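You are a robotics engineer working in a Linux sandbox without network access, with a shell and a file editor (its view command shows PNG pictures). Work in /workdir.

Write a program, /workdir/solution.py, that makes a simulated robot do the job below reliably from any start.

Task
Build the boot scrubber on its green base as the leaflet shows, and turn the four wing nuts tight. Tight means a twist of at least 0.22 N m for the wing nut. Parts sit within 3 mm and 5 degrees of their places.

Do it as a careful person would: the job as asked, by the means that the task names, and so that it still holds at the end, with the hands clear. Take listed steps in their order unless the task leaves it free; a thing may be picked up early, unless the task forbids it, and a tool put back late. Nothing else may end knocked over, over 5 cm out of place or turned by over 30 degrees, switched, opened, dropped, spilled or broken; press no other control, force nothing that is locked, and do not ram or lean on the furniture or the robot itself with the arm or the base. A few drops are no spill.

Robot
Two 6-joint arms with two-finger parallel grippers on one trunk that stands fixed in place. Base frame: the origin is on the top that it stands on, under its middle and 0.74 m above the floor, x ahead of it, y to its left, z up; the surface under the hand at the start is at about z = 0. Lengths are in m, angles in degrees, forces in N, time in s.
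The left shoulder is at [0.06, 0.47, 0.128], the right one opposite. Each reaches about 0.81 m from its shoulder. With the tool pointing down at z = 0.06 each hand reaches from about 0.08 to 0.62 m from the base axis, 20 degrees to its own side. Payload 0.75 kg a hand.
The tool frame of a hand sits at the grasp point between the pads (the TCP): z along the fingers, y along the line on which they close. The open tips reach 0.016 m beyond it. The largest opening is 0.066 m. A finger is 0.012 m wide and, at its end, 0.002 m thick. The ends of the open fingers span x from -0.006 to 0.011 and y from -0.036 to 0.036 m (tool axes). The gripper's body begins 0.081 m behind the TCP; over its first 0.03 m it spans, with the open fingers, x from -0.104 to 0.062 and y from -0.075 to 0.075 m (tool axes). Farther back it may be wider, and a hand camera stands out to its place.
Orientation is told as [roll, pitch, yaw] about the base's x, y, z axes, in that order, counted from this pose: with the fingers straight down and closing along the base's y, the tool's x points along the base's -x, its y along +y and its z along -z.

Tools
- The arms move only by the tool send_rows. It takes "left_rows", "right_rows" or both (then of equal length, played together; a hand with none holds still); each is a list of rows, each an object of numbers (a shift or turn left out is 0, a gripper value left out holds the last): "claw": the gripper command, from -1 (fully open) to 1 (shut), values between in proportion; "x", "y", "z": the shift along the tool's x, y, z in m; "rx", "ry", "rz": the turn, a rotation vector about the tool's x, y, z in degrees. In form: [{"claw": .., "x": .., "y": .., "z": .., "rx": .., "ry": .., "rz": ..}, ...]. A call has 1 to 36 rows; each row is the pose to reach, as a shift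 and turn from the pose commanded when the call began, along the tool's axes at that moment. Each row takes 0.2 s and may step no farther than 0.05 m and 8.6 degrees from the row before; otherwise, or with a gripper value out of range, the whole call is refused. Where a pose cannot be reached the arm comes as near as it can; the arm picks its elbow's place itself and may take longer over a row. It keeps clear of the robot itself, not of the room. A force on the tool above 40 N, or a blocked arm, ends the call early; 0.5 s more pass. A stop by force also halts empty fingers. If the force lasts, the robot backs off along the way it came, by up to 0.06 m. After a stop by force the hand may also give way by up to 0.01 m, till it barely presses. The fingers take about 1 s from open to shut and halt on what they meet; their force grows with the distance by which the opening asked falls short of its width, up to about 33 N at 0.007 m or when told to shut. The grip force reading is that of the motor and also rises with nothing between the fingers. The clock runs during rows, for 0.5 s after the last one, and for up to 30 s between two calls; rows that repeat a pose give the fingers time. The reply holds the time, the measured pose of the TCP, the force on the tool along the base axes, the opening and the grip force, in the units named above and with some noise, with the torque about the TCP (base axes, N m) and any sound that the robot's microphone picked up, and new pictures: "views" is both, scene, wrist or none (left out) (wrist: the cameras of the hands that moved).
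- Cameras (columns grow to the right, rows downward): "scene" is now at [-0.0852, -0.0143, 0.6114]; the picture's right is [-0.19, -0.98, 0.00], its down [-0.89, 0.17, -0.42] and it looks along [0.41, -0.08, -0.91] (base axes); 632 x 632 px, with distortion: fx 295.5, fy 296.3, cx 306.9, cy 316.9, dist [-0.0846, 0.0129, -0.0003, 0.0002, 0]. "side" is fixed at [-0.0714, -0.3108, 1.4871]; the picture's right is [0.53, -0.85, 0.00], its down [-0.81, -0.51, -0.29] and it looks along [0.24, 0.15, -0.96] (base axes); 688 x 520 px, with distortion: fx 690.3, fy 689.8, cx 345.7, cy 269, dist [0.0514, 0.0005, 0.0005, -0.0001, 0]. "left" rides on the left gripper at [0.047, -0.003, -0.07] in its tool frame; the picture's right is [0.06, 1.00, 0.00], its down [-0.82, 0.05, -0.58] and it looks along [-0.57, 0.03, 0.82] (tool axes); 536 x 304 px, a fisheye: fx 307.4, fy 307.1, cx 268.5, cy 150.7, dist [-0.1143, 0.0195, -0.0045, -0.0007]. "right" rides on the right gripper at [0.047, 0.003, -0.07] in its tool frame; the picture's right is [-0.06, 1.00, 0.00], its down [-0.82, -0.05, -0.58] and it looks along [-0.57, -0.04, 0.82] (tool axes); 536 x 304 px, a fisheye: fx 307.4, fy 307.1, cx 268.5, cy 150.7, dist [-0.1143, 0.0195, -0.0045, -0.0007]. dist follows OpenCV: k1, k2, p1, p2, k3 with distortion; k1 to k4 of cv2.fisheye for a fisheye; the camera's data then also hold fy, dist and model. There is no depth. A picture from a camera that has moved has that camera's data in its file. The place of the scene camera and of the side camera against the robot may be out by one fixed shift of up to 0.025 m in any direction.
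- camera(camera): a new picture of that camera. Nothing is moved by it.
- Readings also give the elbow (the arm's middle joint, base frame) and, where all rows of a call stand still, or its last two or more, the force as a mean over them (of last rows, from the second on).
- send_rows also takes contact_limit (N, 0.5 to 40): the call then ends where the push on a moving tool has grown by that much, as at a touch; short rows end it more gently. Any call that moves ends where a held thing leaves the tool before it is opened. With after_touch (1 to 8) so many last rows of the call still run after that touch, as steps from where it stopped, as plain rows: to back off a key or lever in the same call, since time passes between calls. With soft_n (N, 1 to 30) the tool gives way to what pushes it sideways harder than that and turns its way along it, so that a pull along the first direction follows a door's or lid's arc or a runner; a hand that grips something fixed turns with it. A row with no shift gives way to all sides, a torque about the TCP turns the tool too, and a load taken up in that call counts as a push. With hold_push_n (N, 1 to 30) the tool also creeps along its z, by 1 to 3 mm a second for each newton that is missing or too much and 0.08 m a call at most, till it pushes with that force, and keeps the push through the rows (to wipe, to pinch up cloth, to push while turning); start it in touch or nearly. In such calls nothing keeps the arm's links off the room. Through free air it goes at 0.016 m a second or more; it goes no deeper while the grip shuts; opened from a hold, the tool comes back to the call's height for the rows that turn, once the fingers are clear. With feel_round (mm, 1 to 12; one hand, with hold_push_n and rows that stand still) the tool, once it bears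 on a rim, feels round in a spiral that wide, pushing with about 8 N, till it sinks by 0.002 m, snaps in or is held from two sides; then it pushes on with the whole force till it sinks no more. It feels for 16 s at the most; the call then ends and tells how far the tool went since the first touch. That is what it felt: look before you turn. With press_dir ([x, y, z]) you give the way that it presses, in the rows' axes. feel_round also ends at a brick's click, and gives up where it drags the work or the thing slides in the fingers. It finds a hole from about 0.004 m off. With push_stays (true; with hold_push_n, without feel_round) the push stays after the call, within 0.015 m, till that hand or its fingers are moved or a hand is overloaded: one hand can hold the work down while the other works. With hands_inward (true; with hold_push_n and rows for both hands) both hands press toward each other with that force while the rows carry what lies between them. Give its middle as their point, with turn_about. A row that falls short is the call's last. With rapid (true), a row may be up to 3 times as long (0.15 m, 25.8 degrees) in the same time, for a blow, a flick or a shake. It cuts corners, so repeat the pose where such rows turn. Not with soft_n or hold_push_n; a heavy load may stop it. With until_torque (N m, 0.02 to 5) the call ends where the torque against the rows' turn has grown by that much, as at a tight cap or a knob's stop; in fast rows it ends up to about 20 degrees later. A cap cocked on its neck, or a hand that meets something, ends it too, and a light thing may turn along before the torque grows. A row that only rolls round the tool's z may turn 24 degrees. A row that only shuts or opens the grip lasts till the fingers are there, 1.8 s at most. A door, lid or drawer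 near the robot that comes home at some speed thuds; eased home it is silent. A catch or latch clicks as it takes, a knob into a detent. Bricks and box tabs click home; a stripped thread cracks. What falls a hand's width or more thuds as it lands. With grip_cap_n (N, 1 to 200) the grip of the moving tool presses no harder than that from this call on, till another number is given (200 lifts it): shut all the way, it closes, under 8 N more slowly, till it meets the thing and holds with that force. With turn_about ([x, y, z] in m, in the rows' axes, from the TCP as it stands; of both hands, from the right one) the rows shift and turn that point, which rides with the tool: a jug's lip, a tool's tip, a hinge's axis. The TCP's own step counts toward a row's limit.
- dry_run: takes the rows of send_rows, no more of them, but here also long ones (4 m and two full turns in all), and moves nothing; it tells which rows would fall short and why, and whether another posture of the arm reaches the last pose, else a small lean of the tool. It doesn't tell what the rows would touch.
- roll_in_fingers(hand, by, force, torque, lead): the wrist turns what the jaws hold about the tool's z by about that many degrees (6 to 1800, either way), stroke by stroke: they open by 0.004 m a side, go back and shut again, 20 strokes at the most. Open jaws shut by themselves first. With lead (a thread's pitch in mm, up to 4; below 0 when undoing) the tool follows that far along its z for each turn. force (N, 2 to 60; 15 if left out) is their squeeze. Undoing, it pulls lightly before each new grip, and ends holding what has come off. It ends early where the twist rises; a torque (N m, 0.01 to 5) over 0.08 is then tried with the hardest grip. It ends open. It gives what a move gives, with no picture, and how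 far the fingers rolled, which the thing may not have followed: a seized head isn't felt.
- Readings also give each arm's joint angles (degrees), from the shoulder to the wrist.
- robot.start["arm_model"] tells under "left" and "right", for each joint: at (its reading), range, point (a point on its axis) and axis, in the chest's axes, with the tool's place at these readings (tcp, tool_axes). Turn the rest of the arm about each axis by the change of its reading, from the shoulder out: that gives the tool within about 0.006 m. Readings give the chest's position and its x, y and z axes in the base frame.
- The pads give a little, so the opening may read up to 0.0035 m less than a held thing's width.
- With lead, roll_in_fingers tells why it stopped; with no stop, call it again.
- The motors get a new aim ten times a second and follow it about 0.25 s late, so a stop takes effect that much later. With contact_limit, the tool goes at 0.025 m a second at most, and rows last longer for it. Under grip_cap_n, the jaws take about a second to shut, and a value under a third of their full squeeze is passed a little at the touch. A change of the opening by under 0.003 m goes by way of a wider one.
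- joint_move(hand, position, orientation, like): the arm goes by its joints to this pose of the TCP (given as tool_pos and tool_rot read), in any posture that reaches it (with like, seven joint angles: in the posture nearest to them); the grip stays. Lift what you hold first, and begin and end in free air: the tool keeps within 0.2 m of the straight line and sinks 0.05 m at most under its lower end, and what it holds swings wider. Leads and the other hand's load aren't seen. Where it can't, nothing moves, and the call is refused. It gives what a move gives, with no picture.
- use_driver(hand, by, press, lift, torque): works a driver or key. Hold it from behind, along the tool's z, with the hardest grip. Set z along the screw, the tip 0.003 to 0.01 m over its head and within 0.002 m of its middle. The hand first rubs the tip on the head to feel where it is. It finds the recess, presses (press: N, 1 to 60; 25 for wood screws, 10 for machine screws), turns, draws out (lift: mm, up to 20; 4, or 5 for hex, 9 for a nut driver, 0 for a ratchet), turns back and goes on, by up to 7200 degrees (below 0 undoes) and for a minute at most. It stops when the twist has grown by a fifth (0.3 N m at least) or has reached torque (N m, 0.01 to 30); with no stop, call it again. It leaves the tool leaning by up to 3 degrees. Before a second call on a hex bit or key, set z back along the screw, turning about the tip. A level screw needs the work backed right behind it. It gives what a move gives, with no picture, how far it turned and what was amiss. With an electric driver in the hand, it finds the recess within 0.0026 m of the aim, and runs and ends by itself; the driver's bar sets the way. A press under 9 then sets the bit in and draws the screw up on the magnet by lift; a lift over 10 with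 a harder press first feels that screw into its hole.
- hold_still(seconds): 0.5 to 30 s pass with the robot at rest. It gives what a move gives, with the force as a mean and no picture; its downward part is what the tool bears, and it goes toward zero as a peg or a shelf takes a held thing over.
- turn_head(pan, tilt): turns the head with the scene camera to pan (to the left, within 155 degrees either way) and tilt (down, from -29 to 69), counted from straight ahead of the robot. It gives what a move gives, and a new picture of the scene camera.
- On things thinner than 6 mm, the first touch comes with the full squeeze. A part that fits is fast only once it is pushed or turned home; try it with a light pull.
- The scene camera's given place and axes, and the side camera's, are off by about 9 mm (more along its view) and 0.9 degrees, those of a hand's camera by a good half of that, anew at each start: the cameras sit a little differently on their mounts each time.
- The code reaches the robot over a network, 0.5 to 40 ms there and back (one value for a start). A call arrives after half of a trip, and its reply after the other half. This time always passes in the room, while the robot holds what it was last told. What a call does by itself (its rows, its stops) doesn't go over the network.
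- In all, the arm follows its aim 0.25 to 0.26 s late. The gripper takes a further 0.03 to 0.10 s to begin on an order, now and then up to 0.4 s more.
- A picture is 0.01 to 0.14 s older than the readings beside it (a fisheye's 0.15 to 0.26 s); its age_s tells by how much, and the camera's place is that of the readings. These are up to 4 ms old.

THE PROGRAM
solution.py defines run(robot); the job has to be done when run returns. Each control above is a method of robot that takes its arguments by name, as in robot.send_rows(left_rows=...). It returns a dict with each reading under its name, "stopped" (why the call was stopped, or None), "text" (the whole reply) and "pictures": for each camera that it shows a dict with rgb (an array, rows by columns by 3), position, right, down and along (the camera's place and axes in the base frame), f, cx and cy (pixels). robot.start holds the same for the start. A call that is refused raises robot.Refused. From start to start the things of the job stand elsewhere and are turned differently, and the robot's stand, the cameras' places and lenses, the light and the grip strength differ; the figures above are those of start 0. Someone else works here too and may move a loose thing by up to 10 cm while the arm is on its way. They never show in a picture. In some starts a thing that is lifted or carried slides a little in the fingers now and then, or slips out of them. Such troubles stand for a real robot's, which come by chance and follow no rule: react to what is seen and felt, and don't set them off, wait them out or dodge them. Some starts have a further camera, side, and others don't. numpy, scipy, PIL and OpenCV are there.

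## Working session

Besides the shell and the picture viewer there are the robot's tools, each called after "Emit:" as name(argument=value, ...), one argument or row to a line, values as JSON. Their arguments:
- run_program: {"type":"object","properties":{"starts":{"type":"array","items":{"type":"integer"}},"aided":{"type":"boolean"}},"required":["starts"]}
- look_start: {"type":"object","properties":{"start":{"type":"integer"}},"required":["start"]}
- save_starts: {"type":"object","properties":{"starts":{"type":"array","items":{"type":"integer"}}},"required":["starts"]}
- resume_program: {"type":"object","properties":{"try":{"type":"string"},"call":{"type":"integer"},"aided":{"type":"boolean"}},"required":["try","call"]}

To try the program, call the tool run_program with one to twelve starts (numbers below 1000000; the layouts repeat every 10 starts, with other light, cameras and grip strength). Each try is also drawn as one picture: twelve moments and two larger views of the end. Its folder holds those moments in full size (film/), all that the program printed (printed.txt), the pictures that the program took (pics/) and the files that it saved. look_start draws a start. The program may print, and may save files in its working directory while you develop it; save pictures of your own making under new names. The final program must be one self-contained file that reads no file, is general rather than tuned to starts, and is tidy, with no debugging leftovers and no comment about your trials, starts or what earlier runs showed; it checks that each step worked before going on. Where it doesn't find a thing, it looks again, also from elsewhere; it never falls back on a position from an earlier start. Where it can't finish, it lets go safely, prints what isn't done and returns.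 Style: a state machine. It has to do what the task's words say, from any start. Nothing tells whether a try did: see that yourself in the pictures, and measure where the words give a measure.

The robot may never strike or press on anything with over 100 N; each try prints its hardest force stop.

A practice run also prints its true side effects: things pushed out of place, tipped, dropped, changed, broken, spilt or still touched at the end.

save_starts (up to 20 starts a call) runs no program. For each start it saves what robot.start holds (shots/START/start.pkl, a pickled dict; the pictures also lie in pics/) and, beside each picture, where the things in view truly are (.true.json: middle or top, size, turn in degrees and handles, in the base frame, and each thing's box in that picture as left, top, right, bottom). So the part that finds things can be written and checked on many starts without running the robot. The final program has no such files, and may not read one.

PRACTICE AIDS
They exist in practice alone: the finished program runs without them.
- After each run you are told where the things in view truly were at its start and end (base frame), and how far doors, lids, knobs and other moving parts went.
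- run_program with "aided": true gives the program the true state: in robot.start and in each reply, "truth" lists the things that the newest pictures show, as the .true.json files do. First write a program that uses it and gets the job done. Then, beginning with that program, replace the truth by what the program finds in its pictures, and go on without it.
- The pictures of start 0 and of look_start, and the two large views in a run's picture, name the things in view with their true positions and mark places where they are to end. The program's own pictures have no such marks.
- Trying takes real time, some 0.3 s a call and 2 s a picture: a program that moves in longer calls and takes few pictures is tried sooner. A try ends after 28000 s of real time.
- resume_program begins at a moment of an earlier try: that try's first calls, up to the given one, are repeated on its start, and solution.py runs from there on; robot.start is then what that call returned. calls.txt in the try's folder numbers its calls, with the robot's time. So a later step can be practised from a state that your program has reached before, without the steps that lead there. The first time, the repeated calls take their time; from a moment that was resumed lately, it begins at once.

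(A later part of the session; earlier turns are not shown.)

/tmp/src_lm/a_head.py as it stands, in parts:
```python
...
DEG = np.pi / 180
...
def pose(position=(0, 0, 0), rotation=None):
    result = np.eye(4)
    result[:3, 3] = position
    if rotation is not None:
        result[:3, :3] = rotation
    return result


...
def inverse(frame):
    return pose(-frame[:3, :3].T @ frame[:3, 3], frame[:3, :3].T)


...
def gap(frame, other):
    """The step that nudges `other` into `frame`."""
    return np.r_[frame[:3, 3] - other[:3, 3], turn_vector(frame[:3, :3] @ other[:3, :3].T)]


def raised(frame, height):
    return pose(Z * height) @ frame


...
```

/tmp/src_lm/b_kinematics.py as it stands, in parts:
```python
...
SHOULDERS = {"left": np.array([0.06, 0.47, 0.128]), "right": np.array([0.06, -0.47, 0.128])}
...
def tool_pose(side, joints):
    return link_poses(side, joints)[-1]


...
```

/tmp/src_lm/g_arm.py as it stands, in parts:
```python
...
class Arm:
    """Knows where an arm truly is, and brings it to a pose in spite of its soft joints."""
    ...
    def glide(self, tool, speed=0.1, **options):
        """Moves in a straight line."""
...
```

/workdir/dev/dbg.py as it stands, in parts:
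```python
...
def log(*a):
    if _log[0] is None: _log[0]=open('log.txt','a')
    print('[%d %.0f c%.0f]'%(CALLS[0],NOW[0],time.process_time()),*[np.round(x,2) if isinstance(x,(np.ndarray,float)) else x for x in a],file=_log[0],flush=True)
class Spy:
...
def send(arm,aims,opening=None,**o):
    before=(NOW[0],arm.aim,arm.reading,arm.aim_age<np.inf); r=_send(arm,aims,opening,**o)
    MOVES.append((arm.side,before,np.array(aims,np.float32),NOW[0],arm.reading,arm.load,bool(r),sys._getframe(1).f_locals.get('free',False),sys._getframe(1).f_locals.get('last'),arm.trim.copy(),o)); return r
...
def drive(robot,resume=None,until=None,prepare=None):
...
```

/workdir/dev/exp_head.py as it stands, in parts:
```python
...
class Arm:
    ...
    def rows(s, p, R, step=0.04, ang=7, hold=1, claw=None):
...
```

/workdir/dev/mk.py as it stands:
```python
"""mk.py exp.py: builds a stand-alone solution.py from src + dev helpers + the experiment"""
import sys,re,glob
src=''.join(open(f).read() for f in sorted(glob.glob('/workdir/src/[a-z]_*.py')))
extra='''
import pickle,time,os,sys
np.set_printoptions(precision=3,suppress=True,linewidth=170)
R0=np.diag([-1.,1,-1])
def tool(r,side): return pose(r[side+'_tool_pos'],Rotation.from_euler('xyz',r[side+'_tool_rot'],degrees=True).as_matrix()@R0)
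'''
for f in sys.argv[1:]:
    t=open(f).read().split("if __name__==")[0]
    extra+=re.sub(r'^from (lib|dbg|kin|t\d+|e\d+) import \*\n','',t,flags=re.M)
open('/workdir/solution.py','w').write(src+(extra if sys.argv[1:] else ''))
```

```bash
cd /workdir; cat src/m_job.py
```

```text
# ---------------------------------------------------------------- the job, as a state machine

MOST_SETBACKS, MOST_TRIES, MOST_STROKES = 9, 6, 26
PITCH, TIGHT, OVER_STRIP, AROUND_NUT = 1.25 * MM, 0.38, 2.5 * MM, 0.054


class Builder:
    """Each state is a method that does one step, checks it and returns the next state.

    get_ready -> choose -> inspect -> grasp -> bring -> align -> insert -> lower -> verify -> count_in -> choose
    A wing nut goes insert -> start_nut -> run_down <-> tighten -> verify.
    A part that no arm can take straight to its seat goes grasp -> lay_down, or inspect -> draw_near.
    With no part in sight, choose -> search. A Setback leads to recover -> review, and from there by
    look_at_seat back into the step or to choose; after too many, to give_up. All ends in finish -> report."""

    def __init__(self, robot):
        self.cell = Cell(robot)
        self.bench, self.arms, self.planner = self.cell.bench, self.cell.arms, Planner(self.cell)
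        self.ready, self.move, self.surveyed_for = False, None, None
        self.watching = self.shaken = False
        self.setbacks = self.searches = self.detours = self.tries = 0
        self.nut_grip, self.running_torques = None, []

    def run(self):
        state = self.get_ready
        while state:
            state = self.advance(state)

    def advance(self, state):
        try:
            return state()
        except (Setback, self.cell.robot.Refused, ValueError) as setback:
            print("setback in %s: %s" % (state.__name__, setback))
            self.setbacks += 1
            if state == self.finish:
                return self.report
            return self.recover if self.setbacks < MOST_SETBACKS else self.give_up

    # -- getting ready and choosing

    def get_ready(self):
        cell, bench = self.cell, self.bench
        for arm in self.arms:
            cell.park(arm, self.setbacks % 2)
            if arm.finger_sighting is None and not cell.sight_fingers(arm):
                raise Setback("the fingers were not seen")
        views = [cell.head_view(pan + 7 * self.setbacks * (-1) ** self.setbacks) for pan in (0, *SIDE_PANS)]
        if not bench.find_base(views[0]):
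            raise Setback("the base was not found")
        seen = inverse(bench.base.frame) @ views[0].frame
        bench.learn_head(views[0])
        for view in views[1:]:
            bench.place_head(view)
        bench.find_leaflet(views)
        for arm in self.arms:
            if not cell.calibrate(arm):
                raise Setback("the %s arm could not be calibrated" % arm.side)
        cell.adjust()
        views[0].frame, bench.leaflet = bench.base.frame @ seen, []
        bench.learn_head(views[0])
        self.ready, self.setbacks = True, 0
        return self.choose

    def wanted_kinds(self):
        """The kinds of part that the leaflet's present step still needs."""
        wanted = ([kind for kind in step if self.bench.free_seats(kind)] for step in STEPS)
        return next(filter(None, wanted), [])

    def choose(self):
        kinds = self.wanted_kinds()
        for arm in self.arms:
            arm.correct()
        if not kinds:
            return self.finish
        if self.shaken:
            return self.review
        if kinds[0] not in (self.surveyed_for or ()):
            self.cell.survey()
            self.surveyed_for = kinds
        self.detours += 1
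        if self.detours > 12:
            self.detours = 0
            raise Setback("no part gets to its seat")
        self.move = self.planner.best_move([part for kind in kinds for part in self.bench.loose(kind)], self.arms)
        if self.move is None:
            return self.search
        return self.take() if self.move.part.astray else self.inspect

    def take(self):
        return self.grasp if self.move.pull is None else self.draw_near

    def search(self):
        """Looks for parts from other places: with the arms parked elsewhere, then with the hands' cameras."""
        bench, kinds = self.bench, self.wanted_kinds()
        parts = [part for kind in kinds for part in bench.loose(kind)]
        self.searches, self.detours = self.searches + (not self.cell.patches), 0
        if self.searches % 4 == 1:
            self.cell.survey(1)
        elif self.searches % 4 == 2:
            bench.upset.update(kinds)
            for part in parts:
                self.hunt(part)
            for kind in [kind for kind in kinds if len(bench.loose(kind)) < len(bench.free_seats(kind))]:
                bench.parts.append(Part(kind, bench.base.frame))
                self.hunt(bench.parts[-1])
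        elif self.searches % 4 == 3:
            for part in parts:
                bench.rule_out(part)
            self.cell.comb_table(kinds)
        else:
            bench.ruled_out.clear()
            self.planner.failed_grips.clear()
            raise Setback("no %s is found that can be taken" % kinds[0].name)
        return self.choose

    def hunt(self, part):
        """Looks from several sides for a part that may lie in any way near its place, or forgets it."""
        part.astray = True
        views = self.cell.views_around(part.frame[:3, 3])
        if len(views) < 2 or not self.bench.trace(views, part, 0.17):
            self.bench.parts.remove(part)

    # -- taking a part

    def inspect(self):
        """Measures the chosen part with the hand that is to take it."""
        arm, part, other = self.move.arm, self.move.part, self.cell.other(self.move.arm)
        distances = (0.16, 0.2, 0.25, 0.32) if len(part.kind.holes) == 1 else (0.2, 0.25, 0.3, 0.35, 0.42)
        if Crowd(other.bodies()).clearance([part], 0.25) < 0.25:
            self.cell.park(other)
        tried, views = [], []
        while len(tried) < 2:
            if self.cell.go_and_see(arm, part, self.bench.bodies(), distances, (48, 62, 76), other.bodies(),
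                                    part.frame @ self.move.grip.tool, tried=tried):
                views.append(arm.look())
                if self.bench.pinpoint(views[-1], part):
                    self.move = self.planner.best_move([part], [arm], self.move.clearing)
                    if self.move is None or self.move.part is not part:
                        return self.choose
                    return self.take()
                tried.append(arm.tool)
            elif self.cell.is_parked(other):
                break
            else:
                self.cell.park(other)
        self.bench.rule_out(part)
        if part.kind in self.bench.upset:
            self.bench.parts.append(Part(part.kind, part.frame))
            self.hunt(self.bench.parts[-1])
        if part.kind is NUT and views:
            self.bench.take_stock(views[:1], whole_table=False)
        else:
            self.surveyed_for = None
        return self.choose

    def grasp(self):
        arm, part, grip = self.move.arm, self.move.part, self.move.grip
        self.cell.travel(arm, backed_off(part.frame @ grip.tool), grip.opening)
        found = self.bench.still_there(arm.look(), part)
        tool = part.frame @ grip.tool
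        self.planner.failed_grips.append(tool)
        if not found:
            raise Setback("the %s has been moved" % part.kind.name)
        arm.glide(backed_off(tool, 0.04), 0.05)
        arm.settle(backed_off(tool, 0.04), PAD[None], 1.5 * MM)
        if arm.glide(backed_off(tool, 0.005), 0.03, contact_limit=20):
            raise Setback("the fingers met something")
        arm.glide(tool, 0.015)
        if arm.miss(tool, PAD[None]) < 5 * MM and arm.settle(tool, PAD[None], 0.9 * MM, 3) > 2.6 * MM:
            arm.settle(tool, PAD[None], 2.6 * MM, 3)
        if arm.miss(tool, PAD[None]) > 2.6 * MM:
            raise Setback("the fingers did not get down")
        if not -min(4.5 * MM, 0.6 * grip.width) < arm.set_opening(0) - grip.width < 2.5 * MM:
            raise Setback("the fingers did not close on the " + part.kind.name)
        self.planner.failed_grips.pop()
        self.cell.held[arm] = part, self.pinched(inverse(arm.tool) @ part.frame)
        arm.load, self.tries, self.watching = part.kind.mass, 0, False
        if self.move.seat is not None and self.threaded():
            return self.lower
        if part.astray:
            part.astray = False
            self.cell.withdraw(arm)
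        else:
            self.cell.lift_off(arm)
        self.check_hold()
        return self.lay_down if self.move.seat is None else self.bring

    def pinched(self, in_hand):
        """The nearest pose that flat fingers allow the held part: it can only slide and rock between them."""
        slip = gap(pose(-PAD) @ in_hand @ self.move.grip.tool @ pose(PAD), pose())
        slip *= (1, 0, 1, 0, 1, self.move.part.kind is NUT)
        return pose(PAD) @ nudged(pose(), slip) @ pose(-PAD) @ inverse(self.move.grip.tool)

    def check_hold(self):
        if self.move.arm.opening < EMPTY or not self.move.arm.shut or self.move.arm not in self.cell.held:
            raise Setback("the %s has slipped out" % self.move.part.kind.name)

    def tool_for(self, height):
        """The tool's pose that has the held part at the given height over its target."""
        arm = self.move.arm
        tool = raised(self.move.target, height) @ inverse(self.cell.held[arm][1])
        return arm.leaned(tool) if self.move.part.kind is NUT else tool

    def follow_hand(self):
        """Notes where the held part is now; returns its step from the target."""
        part, in_hand = self.cell.held[self.move.arm]
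        part.frame = self.move.arm.tool @ in_hand
        return gap(part.frame, self.move.target)

    def let_go(self, opening):
        arm = self.move.arm
        del self.cell.held[arm]
        self.move.part.frame = self.move.target
        arm.set_opening(opening)
        arm.load = 0.0

    def lay_down(self):
        arm, part, grip = self.move.arm, self.move.part, self.move.grip
        rescued = grip in part.kind.rescues
        self.planner.failed_grips.append(self.tool_for(0))
        self.cell.travel(arm, self.tool_for(0.06))
        self.planner.failed_grips.pop()
        self.check_hold()
        if not arm.glide(self.tool_for(0.005), 0.03, free=False, contact_limit=20):
            arm.glide(self.tool_for(0 if rescued else -MM), 0.015, free=False)
        self.let_go(grip.width + 7 * MM if rescued else grip.opening)
        if not part.upright:
            sideways = pose(-0.025 * unit(arm.tool[:3, 2] * (1, 1, 0.2))) @ arm.tool
            if arm.reaches(sideways, 0):
                arm.glide(sideways, 0.02, free=False)
        part.frame = flattened(part.frame)
        arm.glide(backed_off(arm.tool, 0.055), 0.06)
        return self.choose

    def draw_near(self):
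        """Reaches over the part with shut fingers and draws it across the table."""
        arm, part = self.move.arm, self.move.part
        tool = part.frame @ self.move.grip.tool
        self.cell.travel(arm, raised(tool, 0.04), 0.0)
        arm.glide(raised(tool, 0.015), 0.03)
        arm.settle(raised(tool, 0.015), PAD[None], 2 * MM)
        arm.glide(tool, 0.015, free=False, contact_limit=15)
        arm.glide(pose(self.move.pull) @ tool, 0.025, free=False, contact_limit=20)
        arm.glide(raised(arm.tool, 0.05), 0.05)
        part.frame, part.astray, self.surveyed_for = self.move.target, False, None
        return self.choose

    # -- setting a part on its pegs

    def peg_top(self):
        """The height over its seat at which the held part meets the pegs."""
        return self.move.part.kind.peg + self.bench.base.frame[2, 3] - self.move.target[2, 3]

    def bring(self):
        """Carries the part to well above its seat, and has the other hand's camera watch the place."""
        arm, part, target = self.move.arm, self.move.part, self.move.target
        lever = norm(carry(self.cell.held[arm][1], Body(part.solids, pose()).corners()) - PAD).max()
        high = self.tool_for(self.planner.hover_height(part.kind, target) + 1.3 * lever * SLIP)
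        inward = unit((SHOULDERS[arm.side] - high[:3, 3]) * (1, 1, 0))
        stages = [pose(inward * distance) @ high for distance in np.arange(0, 0.1, 0.01)]
        self.cell.travel(arm, next((stage for margin in (5, 2, 0) for stage in stages
                                    if arm.reaches(stage, margin * DEG)), high))
        self.check_hold()
        self.follow_hand()
        twists = np.arange(0, 360, 45) * DEG if part.kind is NUT else [0]
        way = [body for tool in (self.tool_for(0), self.tool_for(self.peg_top()), arm.tool) if arm.reaches(tool, 0)
               for twist in twists
               for body in arm.bodies(joints_for(arm.side, tool) + np.eye(6)[5] * twist, WIDE_OPEN)[2:]]
        other = self.cell.other(arm)
        self.watching = self.cell.go_and_see(other, part, self.bench.bodies() + arm.bodies(),
                                             (0.2, 0.25, 0.3, 0.36, 0.44), (22, 33, 44), way + [part],
                                             also=Body(part.solids, target).corners())
        if not self.watching:
            self.cell.park(other)
        return self.align

    def look_at_work(self):
        """Pictures of the work from both hands, each with the things that it may show."""
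        arm = self.move.arm
        views = [arm.look()] + ([self.cell.other(arm).look()] if self.watching else [])
        return list(zip(views, [self.bench.bodies(), self.bench.bodies() + arm.bodies()]))

    def landmarks(self):
        """The base, and what has been put on it in the leaflet's present step and the one before."""
        step = [self.move.part.kind in kinds for kinds in STEPS].index(True)
        recent = sum(STEPS[max(step - 1, 0):step + 1], ())
        return [self.bench.base] + [part for part in self.bench.seated() if part.kind in recent]

    def slid_poses(self, sightings, pad, search):
        """Where the held part may be: first where it is believed, then where it seems to have slid."""
        part = self.move.part
        guesses, long = [part.frame], len(part.kind.holes) > 1
        if search and part.kind is NUT:
            search_pose(sightings, pad, (0.005, 0, 0.004, 0, 12 * DEG, 40 * DEG), (MM, 1, MM, 1, 4 * DEG, 4 * DEG))
        elif search and not long:
            search_pose(sightings, pad, (0.008, 0, 0.008, 0, 18 * DEG, 0), (1.2 * MM, 1, 1.2 * MM, 1, 3 * DEG, 1))
        elif search:
            search_pose(sightings, pose(pad[:3, 3], part.frame[:3, :3]), (0, 0, 0.01, 0, 22 * DEG, 0),
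                        (1, 1, 0.7 * MM, 1, 0.5 * DEG, 1))
        guesses += [part.frame] * search
        for part.frame in guesses[:] if long else ():
            search_pose(sightings, part.frame, (0.02, 0, 0, 0, 0, 0), (0.7 * MM,) * 6, part.frame[:3, 0])
            guesses.append(part.frame)
        return [guess for i, guess in enumerate(guesses) if not any(np.allclose(guess, old) for old in guesses[:i])]

    def measure_held(self, search=False):
        """Measures the held part against the base with both hands' cameras; returns how well it fits."""
< truncated lines 308-328 >
...                     *(Belief([view], 0.5 * MM, 0.1 * DEG) for view, _ in others)], (6, 4, 3, 2))
            merit = share(support[:len(sights)]) + share(support[len(sights):]) - margin * bool(rank) - 0.03 * step.any()
            trials.append((merit, support, own.frame, part.frame))
        _, support, camera, part.frame = max(trials, key=lambda trial: trial[0])
        if support[len(sights):, 1].sum() > 40 and share(support[len(sights):]) < 0.3:
            raise Setback("the base is not where it was")
        arm.correct(camera @ inverse(arm.mount))
        self.cell.held[arm] = part, inverse(arm.tool) @ part.frame
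        if part.kind is NUT:
            self.move.target = self.move.target @ flat_pose(0, 0, 0, gap(part.frame, self.move.target)[5])
        return share(support[:len(sights)])

    def align(self):
        arm, part = self.move.arm, self.move.part
        self.tries += 1
        if self.tries > MOST_TRIES:
            raise Setback("the %s does not go on" % part.kind.name)
        if self.measure_held(search=True) < 0.33:
            raise Setback("the %s is not seen in the fingers" % part.kind.name)
        way = [self.tool_for(height) for height in (0, self.peg_top() + 0.01)]
        if self.planner.hand_room(arm, Crowd(self.cell.obstacles(arm)), way, arm.opening) < -2.5 * MM:
            raise Setback("the %s has slid too far in the fingers" % part.kind.name)
        level = self.tool_for(self.follow_hand()[2])
        if arm.reaches(level):
            arm.glide(level, 0.04)
        arm.glide(way[1], 0.04)
        self.measure_held(search=True)
        return self.insert

    def threaded(self):
        """Whether all the part's holes are believed to be on their pegs, below the tops."""
        part = self.move.part
        miss = carry(part.frame, part.kind.holes) - carry(raised(self.move.target, self.peg_top()), part.kind.holes)
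        return miss[:, 2].max() < -2.5 * MM and norm(miss[:, :2]).max() < 3.5 * MM

    def on_pegs(self):
        if self.measure_held() < 0.5:
            self.measure_held(search=True)
        return self.threaded()

    def feel_around(self, height, radius):
        """Rubs the part over the pegs in a spiral, so that the soft arm drops it in where it fits."""
        arm, tool, centre = self.move.arm, self.tool_for(height), raised(self.move.target, height)
        lever = abs(self.move.part.kind.holes).max() or np.inf
        steps = [radius * np.sin(angle / 8) ** 0.7
                 * np.array([np.cos(angle), np.sin(angle), 0, 0, 0, 0.7 * np.sin(0.6 * angle) / lever])
                 for angle in np.linspace(0, 8 * np.pi, 34, endpoint=False)] + [np.zeros(6)] * 2
        arm.play([joints_for(arm.side, nudged(centre, step) @ inverse(centre) @ tool) for step in steps], free=False)

    def insert(self):
        arm, part, top = self.move.arm, self.move.part, self.peg_top()
        onward = self.start_nut if part.kind is NUT else self.lower
        arm.glide(self.tool_for(top + 0.005), 0.015)
        arm.glide(self.tool_for(top + 0.002), 0.01)
        arm.settle(self.tool_for(top + 0.002), carry(self.cell.held[arm][1], part.kind.holes), 0.8 * MM, 3)
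        arm.glide(self.tool_for(top - 0.0055), 0.008, free=False)
        if self.on_pegs():
            return onward
        self.feel_around(top - 0.005, (3 + 1.5 * ((self.tries - 1) // 2)) * MM)
        arm.glide(self.tool_for(top - 0.006), 0.008, free=False)
        if self.on_pegs() or part.kind is NUT:
            return onward
        arm.glide(self.tool_for(top + 0.012), 0.02, free=False)
        return self.align

    def lower(self):
        arm, part = self.move.arm, self.move.part
        for _ in range(4):
            if not arm.glide(self.tool_for(0.003), 0.03, free=False, contact_limit=20):
                arm.glide(self.tool_for(-0.0015), 0.01, free=False)
            if self.measure_held() < 0.5:
                self.measure_held(search=True)
            height = (carry(part.frame, part.kind.holes) - self.move.target[:3, 3])[:, 2]
            if height.max() < 4 * MM:
                self.let_go(self.planner.widest_release(arm, self.move.grip))
                return self.verify
            self.feel_around(max(height.mean() - 0.004, -0.001), 1.5 * MM)
        raise Setback("the %s stuck on its way down" % part.kind.name)

    # -- screwing a wing nut on

    def sweep(self, angle, drop, step, **options):
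        """Turns the hand clockwise about the stud, from the pose `nut_grip` on, while it sinks by `drop`."""
        arm, axis = self.move.arm, pose(self.move.target[:3, 3])
        tools = [axis @ flat_pose(0, 0, -drop * part, -angle * part) @ inverse(axis) @ self.nut_grip
                 for part in np.linspace(0, 1, int(abs(angle) / step) + 2)[1:]]
        self.nut_grip = tools[-1]
        return arm.play([joints_for(arm.side, arm.leaned(tool)) for tool in tools], free=False, **options)

    def grip_on_stud(self, height):
        """The pose that holds the nut as it is turned now, with its foot at the given height over the strip."""
        nut = self.move.arm.tool @ self.cell.held[self.move.arm][1]
        spot = self.move.target[:3, 3] + Z * (height + OVER_STRIP)
        return flat_pose(*spot, yaw_of(nut)) @ self.move.grip.tool

    def start_nut(self):
        """Gives the nut its first turn under a light push, and tries it with a light pull."""
        arm, top = self.move.arm, self.peg_top()
        depth = (4 + 1.5 * min(self.tries, 3)) * MM
        self.nut_grip = raised(self.move.target, top - depth) @ inverse(self.cell.held[arm][1])
        jammed = self.sweep(LAST_TWIST - arm.reading[5], PITCH, 7.5 * DEG, until_torque=0.25)
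        before = arm.tool
        arm.glide(raised(before, 0.006), 0.01, free=False)
        if arm.tool[2, 3] - before[2, 3] < 2.8 * MM and not jammed:
            arm.glide(before, 0.01, free=False)
            self.nut_grip, self.running_torques = self.grip_on_stud(top - 0.005), []
            self.cell.held[arm], self.move.engaged = (self.move.part, inverse(self.move.grip.tool)), True
            return self.run_down
        if arm.glide(raised(before, 0.02), 0.02, free=False, contact_limit=20):
            raise Setback("the wing nut has jammed")
        arm.swing([joints_for(arm.side, self.tool_for(top + 0.014))])
        return self.align

    def return_to_nut(self):
        """Brings the open fingers back around a nut that sits on its stud."""
        arm, nut, grip = self.move.arm, self.move.part, self.move.grip
        height = max(nut.frame[2, 3] - self.move.target[2, 3], 0) + OVER_STRIP
        tools = [flat_pose(*self.move.target[:3, 3] + Z * height, yaw_of(nut.frame) + half) @ grip.tool for half in (0, np.pi)]
        self.nut_grip = min(tools, key=lambda tool: abs(joints_for(arm.side, arm.leaned(tool))[5] - 70 * DEG))
        self.cell.travel(arm, arm.leaned(raised(self.nut_grip, 0.035)), AROUND_NUT)
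        self.cell.held[arm], self.running_torques, self.watching = (nut, inverse(grip.tool)), [], False
        return self.run_down

    def twist_torque(self):
        return self.move.arm.reply[self.move.arm.side + "_wrist_torque"][2]

    def regrip_nut(self, angle):
        """Lets go of the nut, turns the hand by the angle above it and shuts again. True if it has the hub."""
        arm = self.move.arm
        arm.set_opening(AROUND_NUT)
        self.nut_grip = raised(self.nut_grip, 0.016)
        arm.glide(arm.leaned(self.nut_grip), 0.05, free=False)
        self.sweep(angle, 0, 20 * DEG, rapid=True)
        self.nut_grip = raised(self.nut_grip, -0.016)
        if arm.glide(arm.leaned(self.nut_grip), 0.025, contact_limit=20):
            raise Setback("the fingers met something")
        arm.settle(arm.leaned(self.nut_grip), PAD[None], 1.2 * MM, 2)
        return -4.5 * MM < arm.set_opening(0) - self.move.grip.width < 4 * MM

    def run_down(self):
        """Takes a new grip half a turn back and turns on, till the nut resists."""
        arm, grip = self.move.arm, self.move.grip
        while len(self.running_torques) < MOST_STROKES:
            if not (self.regrip_nut(-np.pi) or self.regrip_nut(np.pi / 2)):
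                raise Setback("the fingers did not close on the wing nut")
            height = (self.nut_grip @ inverse(grip.tool) - self.move.target)[2, 3] - OVER_STRIP
            angle = 90 * DEG - arm.reading[5]
            drop = np.clip(PITCH * angle / (2 * np.pi), 0, max(height, 0))
            stopped = self.sweep(angle, drop, 7 * DEG, until_torque=0.2)
            self.running_torques.append(self.twist_torque())
            self.move.part.frame = raised(self.nut_grip, -OVER_STRIP) @ inverse(grip.tool)
            if stopped:
                self.nut_grip = self.grip_on_stud(max(height - drop, 0))
                return self.tighten
        raise Setback("the wing nut turns without getting tight")

    def tighten(self):
        """Turns on in small steps till the torque stands well above what the wrist's friction shows."""
        arm, start = self.move.arm, self.move.arm.reading[5]
        friction = np.clip(np.median(self.running_torques), 0.08, 0.2)
        while arm.reading[5] < min(start + 70 * DEG, LAST_TWIST):
            self.sweep(3.5 * DEG, 0, 1.3 * DEG)
            if self.twist_torque() > friction + TIGHT:
                arm.send([arm.aim] * 3)
                if self.twist_torque() > friction + TIGHT - 0.05:
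                    self.let_go(0.05)
                    return self.verify
            if arm.reading[5] < joints_for(arm.side, arm.leaned(self.nut_grip))[5] - arm.offsets[5] - 15 * DEG:
                raise Setback("the wrist does not follow")
        return self.run_down

    # -- checking, recovering and ending

    def verify(self):
        """Draws the hand back and sees that the part lies in its seat."""
        arm, part, target = self.move.arm, self.move.part, self.move.target
        clear = raised(arm.tool, self.planner.hover_height(part.kind, target) + 0.01)
        arm.glide(clear if arm.reaches(clear) else arm.leaned(clear), 0.05)
        sights = self.look_at_work()
        for view, scene in sights:
            register(view, self.landmarks(), scene)
        sightings = [(view, part, scene) for view, scene in sights]
        if part.kind is NUT:
            search_pose(sightings, target, (MM, MM, 0.004, 0, 0, 90 * DEG), (MM, MM, MM, 1, 1, 4 * DEG))
        beliefs = [Belief([part], 2 * MM, 1.5 * DEG), *(Belief([view], 0.8 * MM, 0.2 * DEG) for view, _ in sights)]
        sightings += [(view, body, scene) for view, scene in sights for body in self.landmarks()]
        support = fit(sightings, beliefs, (5, 3, 2))
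        miss = carry(part.frame, part.kind.holes) - carry(target, part.kind.holes)
        if share(support[:len(sights)]) < 0.25 or max(norm(miss[:, :2]).max(), miss[:, 2].max()) > 4.5 * MM:
            raise Setback("the %s is not seen in its seat" % part.kind.name)
        return self.count_in

    def count_in(self):
        part = self.move.part
        part.seat, part.frame = self.move.seat, self.move.target
        if part.kind is NUT:
            part.solids, self.shaken = SPUN_NUT, True
        self.cell.patches = []
        self.setbacks = self.searches = self.detours = 0
        return self.choose

    def recover(self):
        """Frees the hands, puts down what one of them holds, and has the bench looked at anew."""
        self.surveyed_for = None
        for arm in self.arms:
            if arm in self.cell.held and self.move.engaged:
                del self.cell.held[arm]
                arm.set_opening(AROUND_NUT)
            self.cell.withdraw(arm)
        if not self.ready:
            return self.get_ready
        self.shaken = True
        if self.setbacks > 1:
            self.bench.upset.update(self.wanted_kinds())
        for arm, (part, _) in self.cell.held.items():
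            spot = self.planner.spot_for(arm, part, self.move.grip, onward=False)
            if spot is None:
                raise Setback("there is no place for the " + part.kind.name)
            self.move = Move(arm, part, self.move.grip, spot)
            self.cell.held[arm] = part, inverse(self.move.grip.tool)
            return self.lay_down
        return self.choose

    def review(self):
        """After a setback, finds the base anew and sees what has become of the part that was being moved."""
        move, start = self.move, self.bench.base.frame
        self.cell.follow_base(self.setbacks // 3 % 2)
        self.shaken = False
        if move and move.part.seat is None and move.part in self.bench.parts:
            if move.seat is not None and (move.engaged or norm(move.part.frame[:2, 3] - move.target[:2, 3]) < 0.02):
                move.target = self.bench.base.frame @ inverse(start) @ move.target
                return self.look_at_seat
            if move.part.astray:
                self.hunt(move.part)
        self.move = None
        return self.choose

    def look_at_seat(self):
        """Sees whether a part that has left the fingers over its seat is on its pegs, and goes on from there."""
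        arm, part, target = self.move.arm, self.move.part, self.move.target
        self.cell.park(self.cell.other(arm))
        ghost = Body(part.solids, raised(target, self.peg_top()))
        found = (self.cell.go_and_see(arm, Body(part.solids, target), self.bench.bodies(part), (0.16, 0.2, 0.25, 0.32),
                                      (35, 48, 62), [ghost], also=ghost.corners())
                 and self.bench.find_on_pegs(arm.look(), part, target))
        if not (found or (self.move.engaged and self.setbacks < 4)):
            self.move = None
            self.hunt(part)
            return self.choose
        part.astray, self.move.engaged = False, part.kind is NUT
        if part.kind is NUT:
            return self.return_to_nut
        if (carry(part.frame, part.kind.holes) - target[:3, 3])[:, 2].max() > 3 * MM:
            return self.grasp
        return self.count_in

    def give_up(self):
        """Lets go of a part that could not be put down in a free place, as low as it can be brought."""
        for arm in list(self.cell.held):
            del self.cell.held[arm]
            low = raised(arm.tool, PAD[2] - arm.tool[2, 3])
            if arm.reaches(low):
                arm.glide(low, 0.03, free=False, contact_limit=15)
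            arm.set_opening(arm.opening + 0.012)
        return self.finish

    def finish(self):
        for arm in self.arms:
            self.cell.withdraw(arm)
        for arm in self.arms:
            self.cell.park(arm)
        return self.report

    def report(self):
        left = ["%d x %s" % (len(self.bench.free_seats(kind)), kind.name)
                for step in STEPS for kind in step if self.bench.free_seats(kind)]
        print("not done: " + ", ".join(left) if left else "the boot scrubber is built and its wing nuts are tight")


def run(robot):
    Builder(robot).run()
```

```bash
cd /workdir; cat src/g_arm.py; cat runs/025*/log.txt | tail -40 | cut -c1-200
```

```text
# ---------------------------------------------------------------- driving one arm

WIDE_OPEN, EMPTY = 0.066, 1.5 * MM
PAD = np.array([3.6, 0, 16]) * MM
FRICTION = np.array([0.26, 0, 0, 0.15, 0.1, 0.15]) * DEG
SAG_PER_TORQUE, FRICTION_PER_SAG = 0.155 * DEG, 0.64
JOINT_SIGNS = {"left": np.array([-1, 1, 1, -1, 1, -1]), "right": np.ones(6)}


class Setback(Exception):
    """A step did not work out; the state machine decides how to go on."""


def between(start, end, fractions):
    step = gap(end, start)
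    return [nudged(start, step * fraction) for fraction in fractions]


def eased(count):
    """Fractions of a way that start and end gently."""
    return (1 - np.cos(np.linspace(0, np.pi, int(np.ceil(count * np.pi / 2)) + 2)[1:])) / 2


class Arm:
    """Knows where an arm truly is, and brings it to a pose in spite of its soft joints."""

    def __init__(self, robot, side):
        self.robot, self.side = robot, side
        self.lens = View(robot.start["pictures"][side])
        self.given_mount = inverse(read_pose(robot.start, side)) @ self.lens.given
        self.mount, self.calibration, self.correction = self.given_mount, np.zeros(6), np.zeros(6)
        self.finger_sighting, self.base_sightings = None, []
        self.load, self.trim = 0.0, np.zeros((2, 6))
        self.shut = False
        self.note(robot.start)
        self.lose_aim()

    def note(self, reply):
        self.reply, self.opening = reply, reply[self.side + "_opening"]
        self.reading = joints_for(self.side, read_pose(reply, self.side))

    def lose_aim(self):
        """After a stop the commanded pose is only known roughly."""
        self.aim, self.aim_age = self.reading + self.lag_band(self.reading).mean(0), np.inf

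    def correct(self, tool=None):
        """Takes the hand to be at the pose where it was seen; with none, goes by the calibration alone."""
        self.correction = 0 if tool is None else joints_for(self.side, tool) - self.reading - self.calibration

    @property
    def offsets(self):
        return self.calibration + self.correction

    @property
    def joints(self):
        return self.reading + self.offsets

    @property
    def tool(self):
        return tool_pose(self.side, self.joints)

    def effort(self, tool, start=None):
        """Roughly the seconds that the way to a pose takes."""
        change = abs(joints_for(self.side, tool) - (self.joints if start is None else start))
        return (change / DEG / (20, 20, 20, 30, 30, 30)).max()

    def bodies(self, joints=None, opening=None):
        return arm_bodies(self.side, self.joints if joints is None else joints,
                          self.opening if opening is None else opening)

    def reaches(self, tool, margin=2 * DEG):
        reading = joints_for(self.side, tool) - self.offsets
        return bool(((reading > LOWEST + margin) & (reading < HIGHEST - margin)).all())

    def leaned(self, tool):
        """The pose, leaned about the fingertips as little as it takes to be within easy reach."""
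        tip = carry(tool, PAD)
        axis = np.cross(unit((tip - SHOULDERS[self.side]) * (1, 1, 0)), Z)
        for angle in np.arange(0, 8, 0.25) * DEG:
            result = pose(tip, turn(axis * angle)) @ pose(-tip) @ tool
            if joints_for(self.side, result)[2] - self.offsets[2] > 33 * DEG:
                break
        return result

    def look(self):
        view = View(self.robot.camera(camera=self.side)["pictures"][self.side])
        self.reading = joints_for(self.side, view.given @ inverse(self.given_mount))
        view.frame, view.screens = self.tool @ self.mount, finger_bodies(self.tool, self.opening)
        return view

    def imagine(self, tool):
        """The camera as it would stand with the open hand at a pose; its picture is not to be used."""
        self.lens.frame, self.lens.screens = tool @ self.mount, finger_bodies(tool, WIDE_OPEN)
        return self.lens

    def lag_band(self, joints):
        """By how much the command has to lead a joint that moves down (first row) or up."""
        links = link_poses(self.side, joints)
        outward = links[0][:3, 0]
        elbow, wrist, tool = ((links[i][:3, 3] - SHOULDERS[self.side]) @ outward for i in (2, 4, 6))
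        moments = 0.86 * wrist + (0.41 + self.load) * tool + np.array([0.81, -1.27 - self.load]) * elbow
        sag = np.r_[0, -SAG_PER_TORQUE * 9.81 * moments, 0, 0, 0]
        friction = FRICTION + FRICTION_PER_SAG * abs(sag)
        return sag + np.outer(SIGNS, friction) + self.trim

    def send(self, aims, opening=None, **options):
        """Sends commanded joint angles as rows. Returns why the call was stopped, if it was."""
        back = inverse(tool_pose(self.side, self.aim))
        rows = []
        for aim in aims:
            step = (gap(back @ tool_pose(self.side, aim), pose()) / (1, 1, 1, DEG, DEG, DEG)).round(6)
            rows.append(dict(zip(("x", "y", "z", "rx", "ry", "rz"), map(float, step))))
        if opening is not None:
            rows[0]["claw"] = float(np.clip(1 - 2 * opening / WIDE_OPEN, -1, 1))
            self.shut = opening == 0
        self.note(self.robot.send_rows(**{self.side + "_rows": rows}, **options))
        self.aim, self.aim_age = aims[-1], self.aim_age + 1
        if "left the tool" in (self.reply["stopped"] or ""):
            self.shut = False
        if self.reply["stopped"] or any("out of reach" in key for key in self.reply):
            self.lose_aim()
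        return self.reply["stopped"]

    def play(self, path, opening=None, free=True, **options):
        """Follows true joint angles. A move through free air also teaches how the joints lag."""
        if np.isnan(path).any():
            raise Setback("a pose is out of reach")
        last, (low, high) = self.reading, self.lag_band(self.reading)
        slack = np.clip((self.aim - last - low) / np.maximum(high - low, 1e-4), 0, 1)
        aims, speed = [self.aim], 3 if options.get("rapid") else 1
        for joints in np.array(path) - self.offsets:
            slack = np.clip(slack + (joints - last) / (0.12 * DEG), 0, 1)
            low, high = self.lag_band(joints)
            aim, last = joints + low + slack * (high - low), joints
            aims += list(np.linspace(aims[-1], aim, int(self.stride(aims[-1], aim) / speed) + 2)[1:])
        for first in range(1, len(aims), 36):
            if self.aim is not aims[first - 1]:
                return "out of reach"
            if self.send(aims[first:first + 36], opening, **options):
                return self.reply["stopped"]
        if free:
            short = np.clip(last - self.reading, -0.5 * DEG, 0.5 * DEG)
            gain = 0.35 + 0.08 * np.array([slack < 0.2, slack > 0.8])
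            self.trim = np.clip(0.95 * self.trim + gain * short, -0.8 * DEG, 0.8 * DEG)
        return None

    def stride(self, start, end):
        """The length of a move, in the longest rows that the robot takes."""
        rates = np.array([jacobian(self.side, joints) @ (end - start) for joints in np.linspace(start, end, 3)])
        return max(norm(rates[:, :3]).max() / 0.047, norm(rates[:, 3:]).max() / (8.2 * DEG))

    def glide(self, tool, speed=0.1, **options):
        """Moves in a straight line."""
        if self.aim_age == np.inf and options.get("free", True):
            self.renew_aim()
        step = gap(tool, self.tool)
        count = max(norm(step[:3]) / (0.2 * speed), norm(step[3:]) / (6.5 * DEG))
        poses = between(self.tool, tool, eased(count)) + [tool]
        return self.play([joints_for(self.side, frame) for frame in poses], **options)

    def swing(self, waypoints, **options):
        """Moves through free air by the joints."""
        if self.aim_age > 8:
            self.renew_aim()
        path = [self.joints]
        for joints in waypoints:
            start = path[-1]
            path += [start + (joints - start) * fraction for fraction in eased(1.13 * self.stride(start, joints))]
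        return self.play(path[1:] + path[-1:], **options)

    def renew_aim(self):
        """Rows count from the commanded pose, of which one slowly loses track; this tells it anew."""
        frame = tool_pose(self.side, self.aim)
        angles = Rotation.from_matrix(frame[:3, :3] @ DOWN).as_euler("xyz", degrees=True)
        like = np.insert(self.aim * JOINT_SIGNS[self.side] / DEG, 2, 0)
        with contextlib.suppress(self.robot.Refused):
            self.note(self.robot.joint_move(hand=self.side, position=frame[:3, 3].tolist(),
                                            orientation=angles.tolist(), like=like.tolist()))
            self.aim_age = np.inf if self.reply["stopped"] else 0

    def miss(self, tool, points):
        return norm((carry(tool, points) - carry(self.tool, points)) * (1, 1, 0.4)).max()

    def settle(self, tool, points, tolerance, tries=4):
        """Corrects the pose till the given points of the tool's frame are near enough to their places."""
        for _ in range(tries):
            if self.miss(tool, points) < tolerance or self.glide(tool, 0.01, contact_limit=15):
                break
        return self.miss(tool, points)

    def set_opening(self, opening):
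        self.send([self.aim], opening)
        return self.opening


[3 0 c3] a cover strip [312. 263. 108.] 91.0 {'tilt': 0, 'foot_top_z': [0.104, 0.112]}
[3 0 c3] a cover strip [315.  39. 108.] -89.0 {'tilt': 0, 'foot_top_z': [0.104, 0.112]}
[3 0 c3] a wing nut [380. 264. 122.] -94.0 {'tilt': 0, 'foot_top_z': [0.112, 0.131]}
[3 0 c3] a wing nut [244. 262. 122.] -115.0 {'tilt': 0, 'foot_top_z': [0.112, 0.131]}
[4 2961 c3] row 0 None [ -51.96   39.04   47.31   -2.58   92.85 -138.48] [5.1, -8.7, 1.5] [0.04, 0.04, 0.06] 0.02
[7 2961 c3] r0 cover strip [312. 263. 108.] 91.0 {'tilt': 0, 'foot_top_z': [0.104, 0.112]}
[7 2961 c3] r0 cover strip [315.  39. 108.] -89.0 {'tilt': 0, 'foot_top_z': [0.104, 0.112]}
[7 2961 c3] r0 wing nut [380. 264. 122.] -94.0 {'tilt': 0, 'foot_top_z': [0.112, 0.131]}
[7 2961 c3] r0 wing nut [244. 262. 122.] -115.0 {'tilt': 0, 'foot_top_z': [0.112, 0.131]}
[8 2962 c3] row 1 None [ -51.94   39.04   47.31   -2.6    92.98 -130.96] [1.7, -2.8, -0.6] [0.01, -0.05, 0.07] 0.02
[11 2962 c3] r1 cover strip [312. 263. 108.] 91.0 {'tilt': 0, 'foot_top_z': [0.104, 0.112]}
[11 2962 c3] r1 cover strip [315.  39. 108.] -89.0 {'tilt': 0, 'foot_top_z': [0.104, 0.112]}
[11 2962 c3] r1 wing nut [380. 264. 122.] -94.0 {'tilt': 0, 'foot_top_z': [0.112, 0.131]}
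[11 2962 c3] r1 wing nut [244. 262. 122.] -115.0 {'tilt': 0, 'foot_top_z': [0.112, 0.131]}
[12 2963 c3] row 2 None [ -51.96   39.     47.38   -2.56   92.78 -123.58] [3.9, -4.5, 0.4] [0.03, -0.04, 0.09] 0.02
[15 2963 c3] r2 cover strip [312. 263. 108.] 91.0 {'tilt': 0, 'foot_top_z': [0.104, 0.112]}
[15 2963 c3] r2 cover strip [315.  39. 108.] -89.0 {'tilt': 0, 'foot_top_z': [0.104, 0.112]}
[15 2963 c3] r2 wing nut [380. 264. 122.] -94.0 {'tilt': 0, 'foot_top_z': [0.112, 0.131]}
[15 2963 c3] r2 wing nut [244. 262. 122.] -115.0 {'tilt': 0, 'foot_top_z': [0.112, 0.131]}
[16 2964 c3] row 3 None [ -51.94   38.98   47.07   -2.69   93.3  -116.2 ] [-4.0, 4.5, -2.4] [-0.03, -0.03, 0.08] 0.02
[19 2964 c3] r3 cover strip [312. 263. 108.] 91.0 {'tilt': 0, 'foot_top_z': [0.104, 0.112]}
[19 2964 c3] r3 cover strip [315.  39. 108.] -89.0 {'tilt': 0, 'foot_top_z': [0.104, 0.112]}
[19 2964 c3] r3 wing nut [380. 264. 122.] -94.0 {'tilt': 0, 'foot_top_z': [0.112, 0.131]}
[19 2964 c3] r3 wing nut [244. 262. 122.] -115.0 {'tilt': 0, 'foot_top_z': [0.112, 0.131]}
```

```bash
cd /workdir; cat > dev/e15.py <<'EOF'
from dbg import *
def show(robot,tag):
    T={}
    for cam in ('right','left'):
        r=robot.camera(camera=cam)
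        for t in r.get('truth',[]): T[t['name']+str(np.round(t['centre'],2))]=t
        cv2.imwrite('x_%s_%s.png'%(tag,cam),np.asarray(r['pictures'][cam]['rgb'])[...,::-1])
    for t in T.values():
        if any(k in t['name'] for k in('nut','base')): log(tag,t['name'],np.array(t['centre'])*1e3,t.get('yaw'),{k:v for k,v in t.items() if k not in('name','centre','yaw','box','size')})
MODE='all'
def run(robot):
    if robot.start.get('time_s',1e9)<1: return drive(robot)
    r=dict(robot.start); r['pictures']={s:robot.camera(camera=s)['pictures'][s] for s in SHOULDERS}
    r={**robot.hold_still(seconds=0.5),**r}
    robot=Spy(robot); robot.start=r; arm=Arm(robot,'left')
    M=pickle.load(open('/workdir/runs/024_start63/moves.pkl','rb'))
    m=[m for m in M if m[0]=='left' and 2959<m[1][0]<2960.5][0]
    arm.aim=m[1][1]; aims=list(m[2].astype(float))
    groups=[aims] if MODE=='all' else [aims[i:i+3] for i in range(0,36,3)]
    for i,g in enumerate(groups):
        s=arm.send(g,until_torque=0.25); log('rows',i,s,arm.reading/DEG,arm.reply['left_wrist_force'],arm.reply['left_wrist_torque'],arm.opening)
        if s: break
    show(robot,'end')
    before=arm.tool; arm.glide(raised(before,0.006),0.01,free=False); log('pull',(arm.tool[2,3]-before[2,3])*1e3)
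EOF
cd dev; python3 mk.py dbg.py e15.py; cd ..; python3 -c "import solution"; grep -n "send_rows\|^12[67][0-9]" runs/024_start63/calls.txt | sed -n '/^1266\|:1266/,+8p' | cut -c1-250; sed -n 1268,1274p runs/024_start63/calls.txt | cut -c1-250
```

```text
1266:1266 2953.2 s send_rows
1267:1267 2955.4 s send_rows
1268:1268 2957.2 s send_rows
1269:1269 2959.5 s send_rows
1270:1270 2959.5 s camera
1271:1271 2959.5 s camera
1272:1272 2960.7 s send_rows
1273:1273 2962.6 s send_rows
1274:1274 2965.1 s send_rows
1268 2957.2 s send_rows
1269 2959.5 s send_rows
1270 2959.5 s camera
1271 2959.5 s camera
1272 2960.7 s send_rows
1273 2962.6 s send_rows
1274 2965.1 s send_rows
```

Emit:
resume_program(
  try="024_start63",
  call=1271,
  aided=true,
)

```text
start 63: the program ran to its end; ended at 2970 s after 7 calls; force stops 0; side effects: bs nut3 is still touched; picture: runs/026_start63/film.png
truly, at the start (base frame, m): black sole brush middle [0.261, 0.346, 0.023], turned -88.0 degrees; red sole brush middle [0.553, 0.172, 0.023], turned 53.0 degrees; red sole brush middle [0.284, 0.593, 0.023], turned 51.0 degrees; black sole brush middle [0.268, 0.452, 0.023], turned -72.0 degrees; scraper bar middle [0.427, 0.481, 0.016], turned -93.0 degrees; yellow side brush middle [0.333, -0.06, 0.02], turned -90.0 degrees; cover strip middle [0.184, -0.235, 0.018], turned -79.0 degrees; scraper bar middle [0.572, 0.393, 0.016], turned -128.0 degrees; yellow side brush middle [0.31, -0.15, 0.02], turned -87.0 degrees; cover strip middle [0.196, -0.292, 0.018], turned -79.0 degrees; spacer tube middle [0.506, 0.023, 0.018], turned -90.0 degrees; spacer tube middle [0.513, -0.163, 0.018], turned -108.0 degrees; spacer tube middle [0.368, -0.269, 0.018], turned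 147.0 degrees; spacer tube middle [0.385, -0.337, 0.018], turned 119.0 degrees; wing nut middle [0.505, -0.069, 0.01], turned 110.0 degrees; wing nut middle [0.382, -0.215, 0.01], turned 0.0 degrees
truly, at the end (base frame, m): black sole brush middle [0.312, 0.221, 0.032], turned -89.0 degrees; red sole brush middle [0.314, 0.128, 0.032], turned 91.0 degrees; red sole brush middle [0.313, 0.174, 0.032], turned 91.0 degrees; black sole brush middle [0.314, 0.082, 0.032], turned -90.0 degrees; scraper bar middle [0.245, 0.15, 0.041], turned -89.0 degrees; yellow side brush middle [0.315, 0.054, 0.084], turned 91.0 degrees; cover strip middle [0.312, 0.263, 0.108], turned 91.0 degrees; scraper bar middle [0.381, 0.153, 0.041], turned 91.0 degrees; yellow side brush middle [0.312, 0.248, 0.084], turned -89.0 degrees; cover strip middle [0.315, 0.039, 0.108], turned -89.0 degrees; spacer tube middle [0.379, 0.264, 0.047], turned -59.0 degrees; spacer tube middle [0.244, 0.262, 0.047], turned 0.0 degrees; spacer tube middle [0.246, 0.038, 0.047], turned 173.0 degrees; spacer tube middle [0.383, 0.041, 0.047], turned -127.0 degrees; wing nut middle [0.38, 0.264, 0.122], turned -94.0 degrees; wing nut middle [0.244, 0.262, 0.122], turned -114.0 degrees
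```

```bash
cd /workdir; cut -c1-220 runs/026_start63/log.txt | tail -20
```

```text
[1 2968 c1] rows 0 None [-52.29  39.18  47.88  -3.54  93.01 119.78] [2.7, -5.7, 0.4] [0.02, -0.03, 0.12] 0.02
[3 2968 c1] end wing nut [380. 264. 122.] -94.0 {'tilt': 0, 'foot_top_z': [0.112, 0.131]}
[3 2968 c1] end wing nut [244. 262. 122.] -114.0 {'tilt': 0, 'foot_top_z': [0.112, 0.131]}
[4 2970 c1]      glide l z 144.7 err [ 0.  -0.1 -6.   0.4  0.3 -0.2] F [-3.3, 4.2, -4.8] o 16.4 
[4 2970 c1] pull -0.0
```

```bash
cd /workdir; cat > dev/e15.py <<'EOF'
from dbg import *
def run(robot):
    if robot.start.get('time_s',1e9)<1 and 'left_tool_pos' in robot.start: return drive(robot)
    M=pickle.load(open('/workdir/runs/024_start63/moves.pkl','rb'))
    m=[m for m in M if m[0]=='left' and 2959<m[1][0]<2960.5][0]
    aim=m[1][1]; aims=list(m[2].astype(float))
    back=inverse(tool_pose('left',aim)); rows=[]
    for a in aims:
        step=(gap(back@tool_pose('left',a),pose())/(1,1,1,DEG,DEG,DEG)).round(6)
        rows.append(dict(zip(("x","y","z","rx","ry","rz"),map(float,step))))
    r=robot.send_rows(left_rows=rows,until_torque=0.25)
    print(r['text'][:1200]); print(rows[:4])
EOF
cd dev; python3 mk.py dbg.py e15.py; cd ..; python3 -c "import solution"
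```

```text
(no output)
```

Emit:
resume_program(
  try="024_start63",
  call=1271,
  aided=false,
)

```text
start 63: the program ran to its end; ended at 2967 s after 1 calls; force stops 0; side effects: bs nut3 is still touched; picture: runs/027_start63/film.png
truly, at the start (base frame, m): black sole brush middle [0.261, 0.346, 0.023], turned -88.0 degrees; red sole brush middle [0.553, 0.172, 0.023], turned 53.0 degrees; red sole brush middle [0.284, 0.593, 0.023], turned 51.0 degrees; black sole brush middle [0.268, 0.452, 0.023], turned -72.0 degrees; scraper bar middle [0.427, 0.481, 0.016], turned -93.0 degrees; yellow side brush middle [0.333, -0.06, 0.02], turned -90.0 degrees; cover strip middle [0.184, -0.235, 0.018], turned -79.0 degrees; scraper bar middle [0.572, 0.393, 0.016], turned -128.0 degrees; yellow side brush middle [0.31, -0.15, 0.02], turned -87.0 degrees; cover strip middle [0.196, -0.292, 0.018], turned -79.0 degrees; spacer tube middle [0.506, 0.023, 0.018], turned -90.0 degrees; spacer tube middle [0.513, -0.163, 0.018], turned -108.0 degrees; spacer tube middle [0.368, -0.269, 0.018], turned 147.0 degrees; spacer tube middle [0.385, -0.337, 0.018], turned 119.0 degrees; wing nut middle [0.505, -0.069, 0.01], turned 110.0 degrees; wing nut middle [0.382, -0.215, 0.01], turned 0.0 degrees
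truly, at the end (base frame, m): black sole brush middle [0.312, 0.22, 0.032], turned -89.0 degrees; red sole brush middle [0.314, 0.128, 0.032], turned 91.0 degrees; red sole brush middle [0.313, 0.174, 0.032], turned 91.0 degrees; black sole brush middle [0.315, 0.082, 0.032], turned -89.0 degrees; scraper bar middle [0.246, 0.149, 0.041], turned -89.0 degrees; yellow side brush middle [0.317, 0.054, 0.084], turned 91.0 degrees; cover strip middle [0.314, 0.263, 0.109], turned 92.0 degrees; scraper bar middle [0.382, 0.152, 0.041], turned 91.0 degrees; yellow side brush middle [0.313, 0.248, 0.084], turned -89.0 degrees; cover strip middle [0.317, 0.039, 0.108], turned -89.0 degrees; spacer tube middle [0.38, 0.264, 0.047], turned -58.0 degrees; spacer tube middle [0.244, 0.262, 0.047], turned 0.0 degrees; spacer tube middle [0.248, 0.038, 0.047], turned 173.0 degrees; spacer tube middle [0.384, 0.04, 0.047], turned -126.0 degrees; wing nut middle [0.38, 0.264, 0.122], turned -88.0 degrees; wing nut middle [0.244, 0.262, 0.122], turned -106.0 degrees
time_s: 2967.2
left_tool_pos: [0.3792, 0.0388, 0.1385]
left_tool_rot: [1.8, -2.9, -172.3]
left_wrist_force: [5.5, -7.6, -0.6]
left_wrist_torque: [0.07, 0.09, 0.06]
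left_opening: 0.0161
left_gripper_force: 32.7
left_joint angles: [52.2, 39.3, 0.0, 47.7, 3.4, 92.8, -119.9]
left_elbow: [0.2051, 0.2829, 0.322]
right_tool_pos: [0.3622, -0.1322, 0.2579]
right_tool_rot: [-1.1, -26.9, 85.4]
right_wrist_force: [-0.8, -0.7, 0.2]
right_wrist_torque: [-0.06, 0.02, -0.04]
right_opening: 0.0661
right_gripper_force: 0.2
right_joint angles: [40.5, 4.5, 0.0, 82.8, 18.6, 73.1, -47.1]
right_elbow: [0.1229, -0.4161, 0.422]
left joints allow a turn about the tool's z of: [50.0, -290.0]
chest position: [0.0, 0.0, 0.1279]
chest axes: [[1.0, 0.0, 0.0], [0.0, 1.0, 0.0], [0.0, 0.0, 1.0]]
head pan, tilt: [-38.1, 54.9]
heard: thud
[{'x': 0.000937, 'y': 0.000684, 'z': -0.001829, 'rx': 0.064939, 'ry': 0.534661, 'rz': 7.357469}, {'x': 0.001182, 'y': -6.4e-05, 'z': -0.000595, 'rx': 0.156969, 'ry': 0.437127, 'rz': 14.738142}, {'x': 0.001612, 'y': -0.000711, 'z': 0.000791, 'rx': 0.197533, 'ry': 0.367976, 'rz': 22.121375}, {'x': 0.00217, 'y': -0.00131, 'z': 0.002309, 'rx': 0.207633, 'ry': 0.318744, 'rz': 29.505824}]
```

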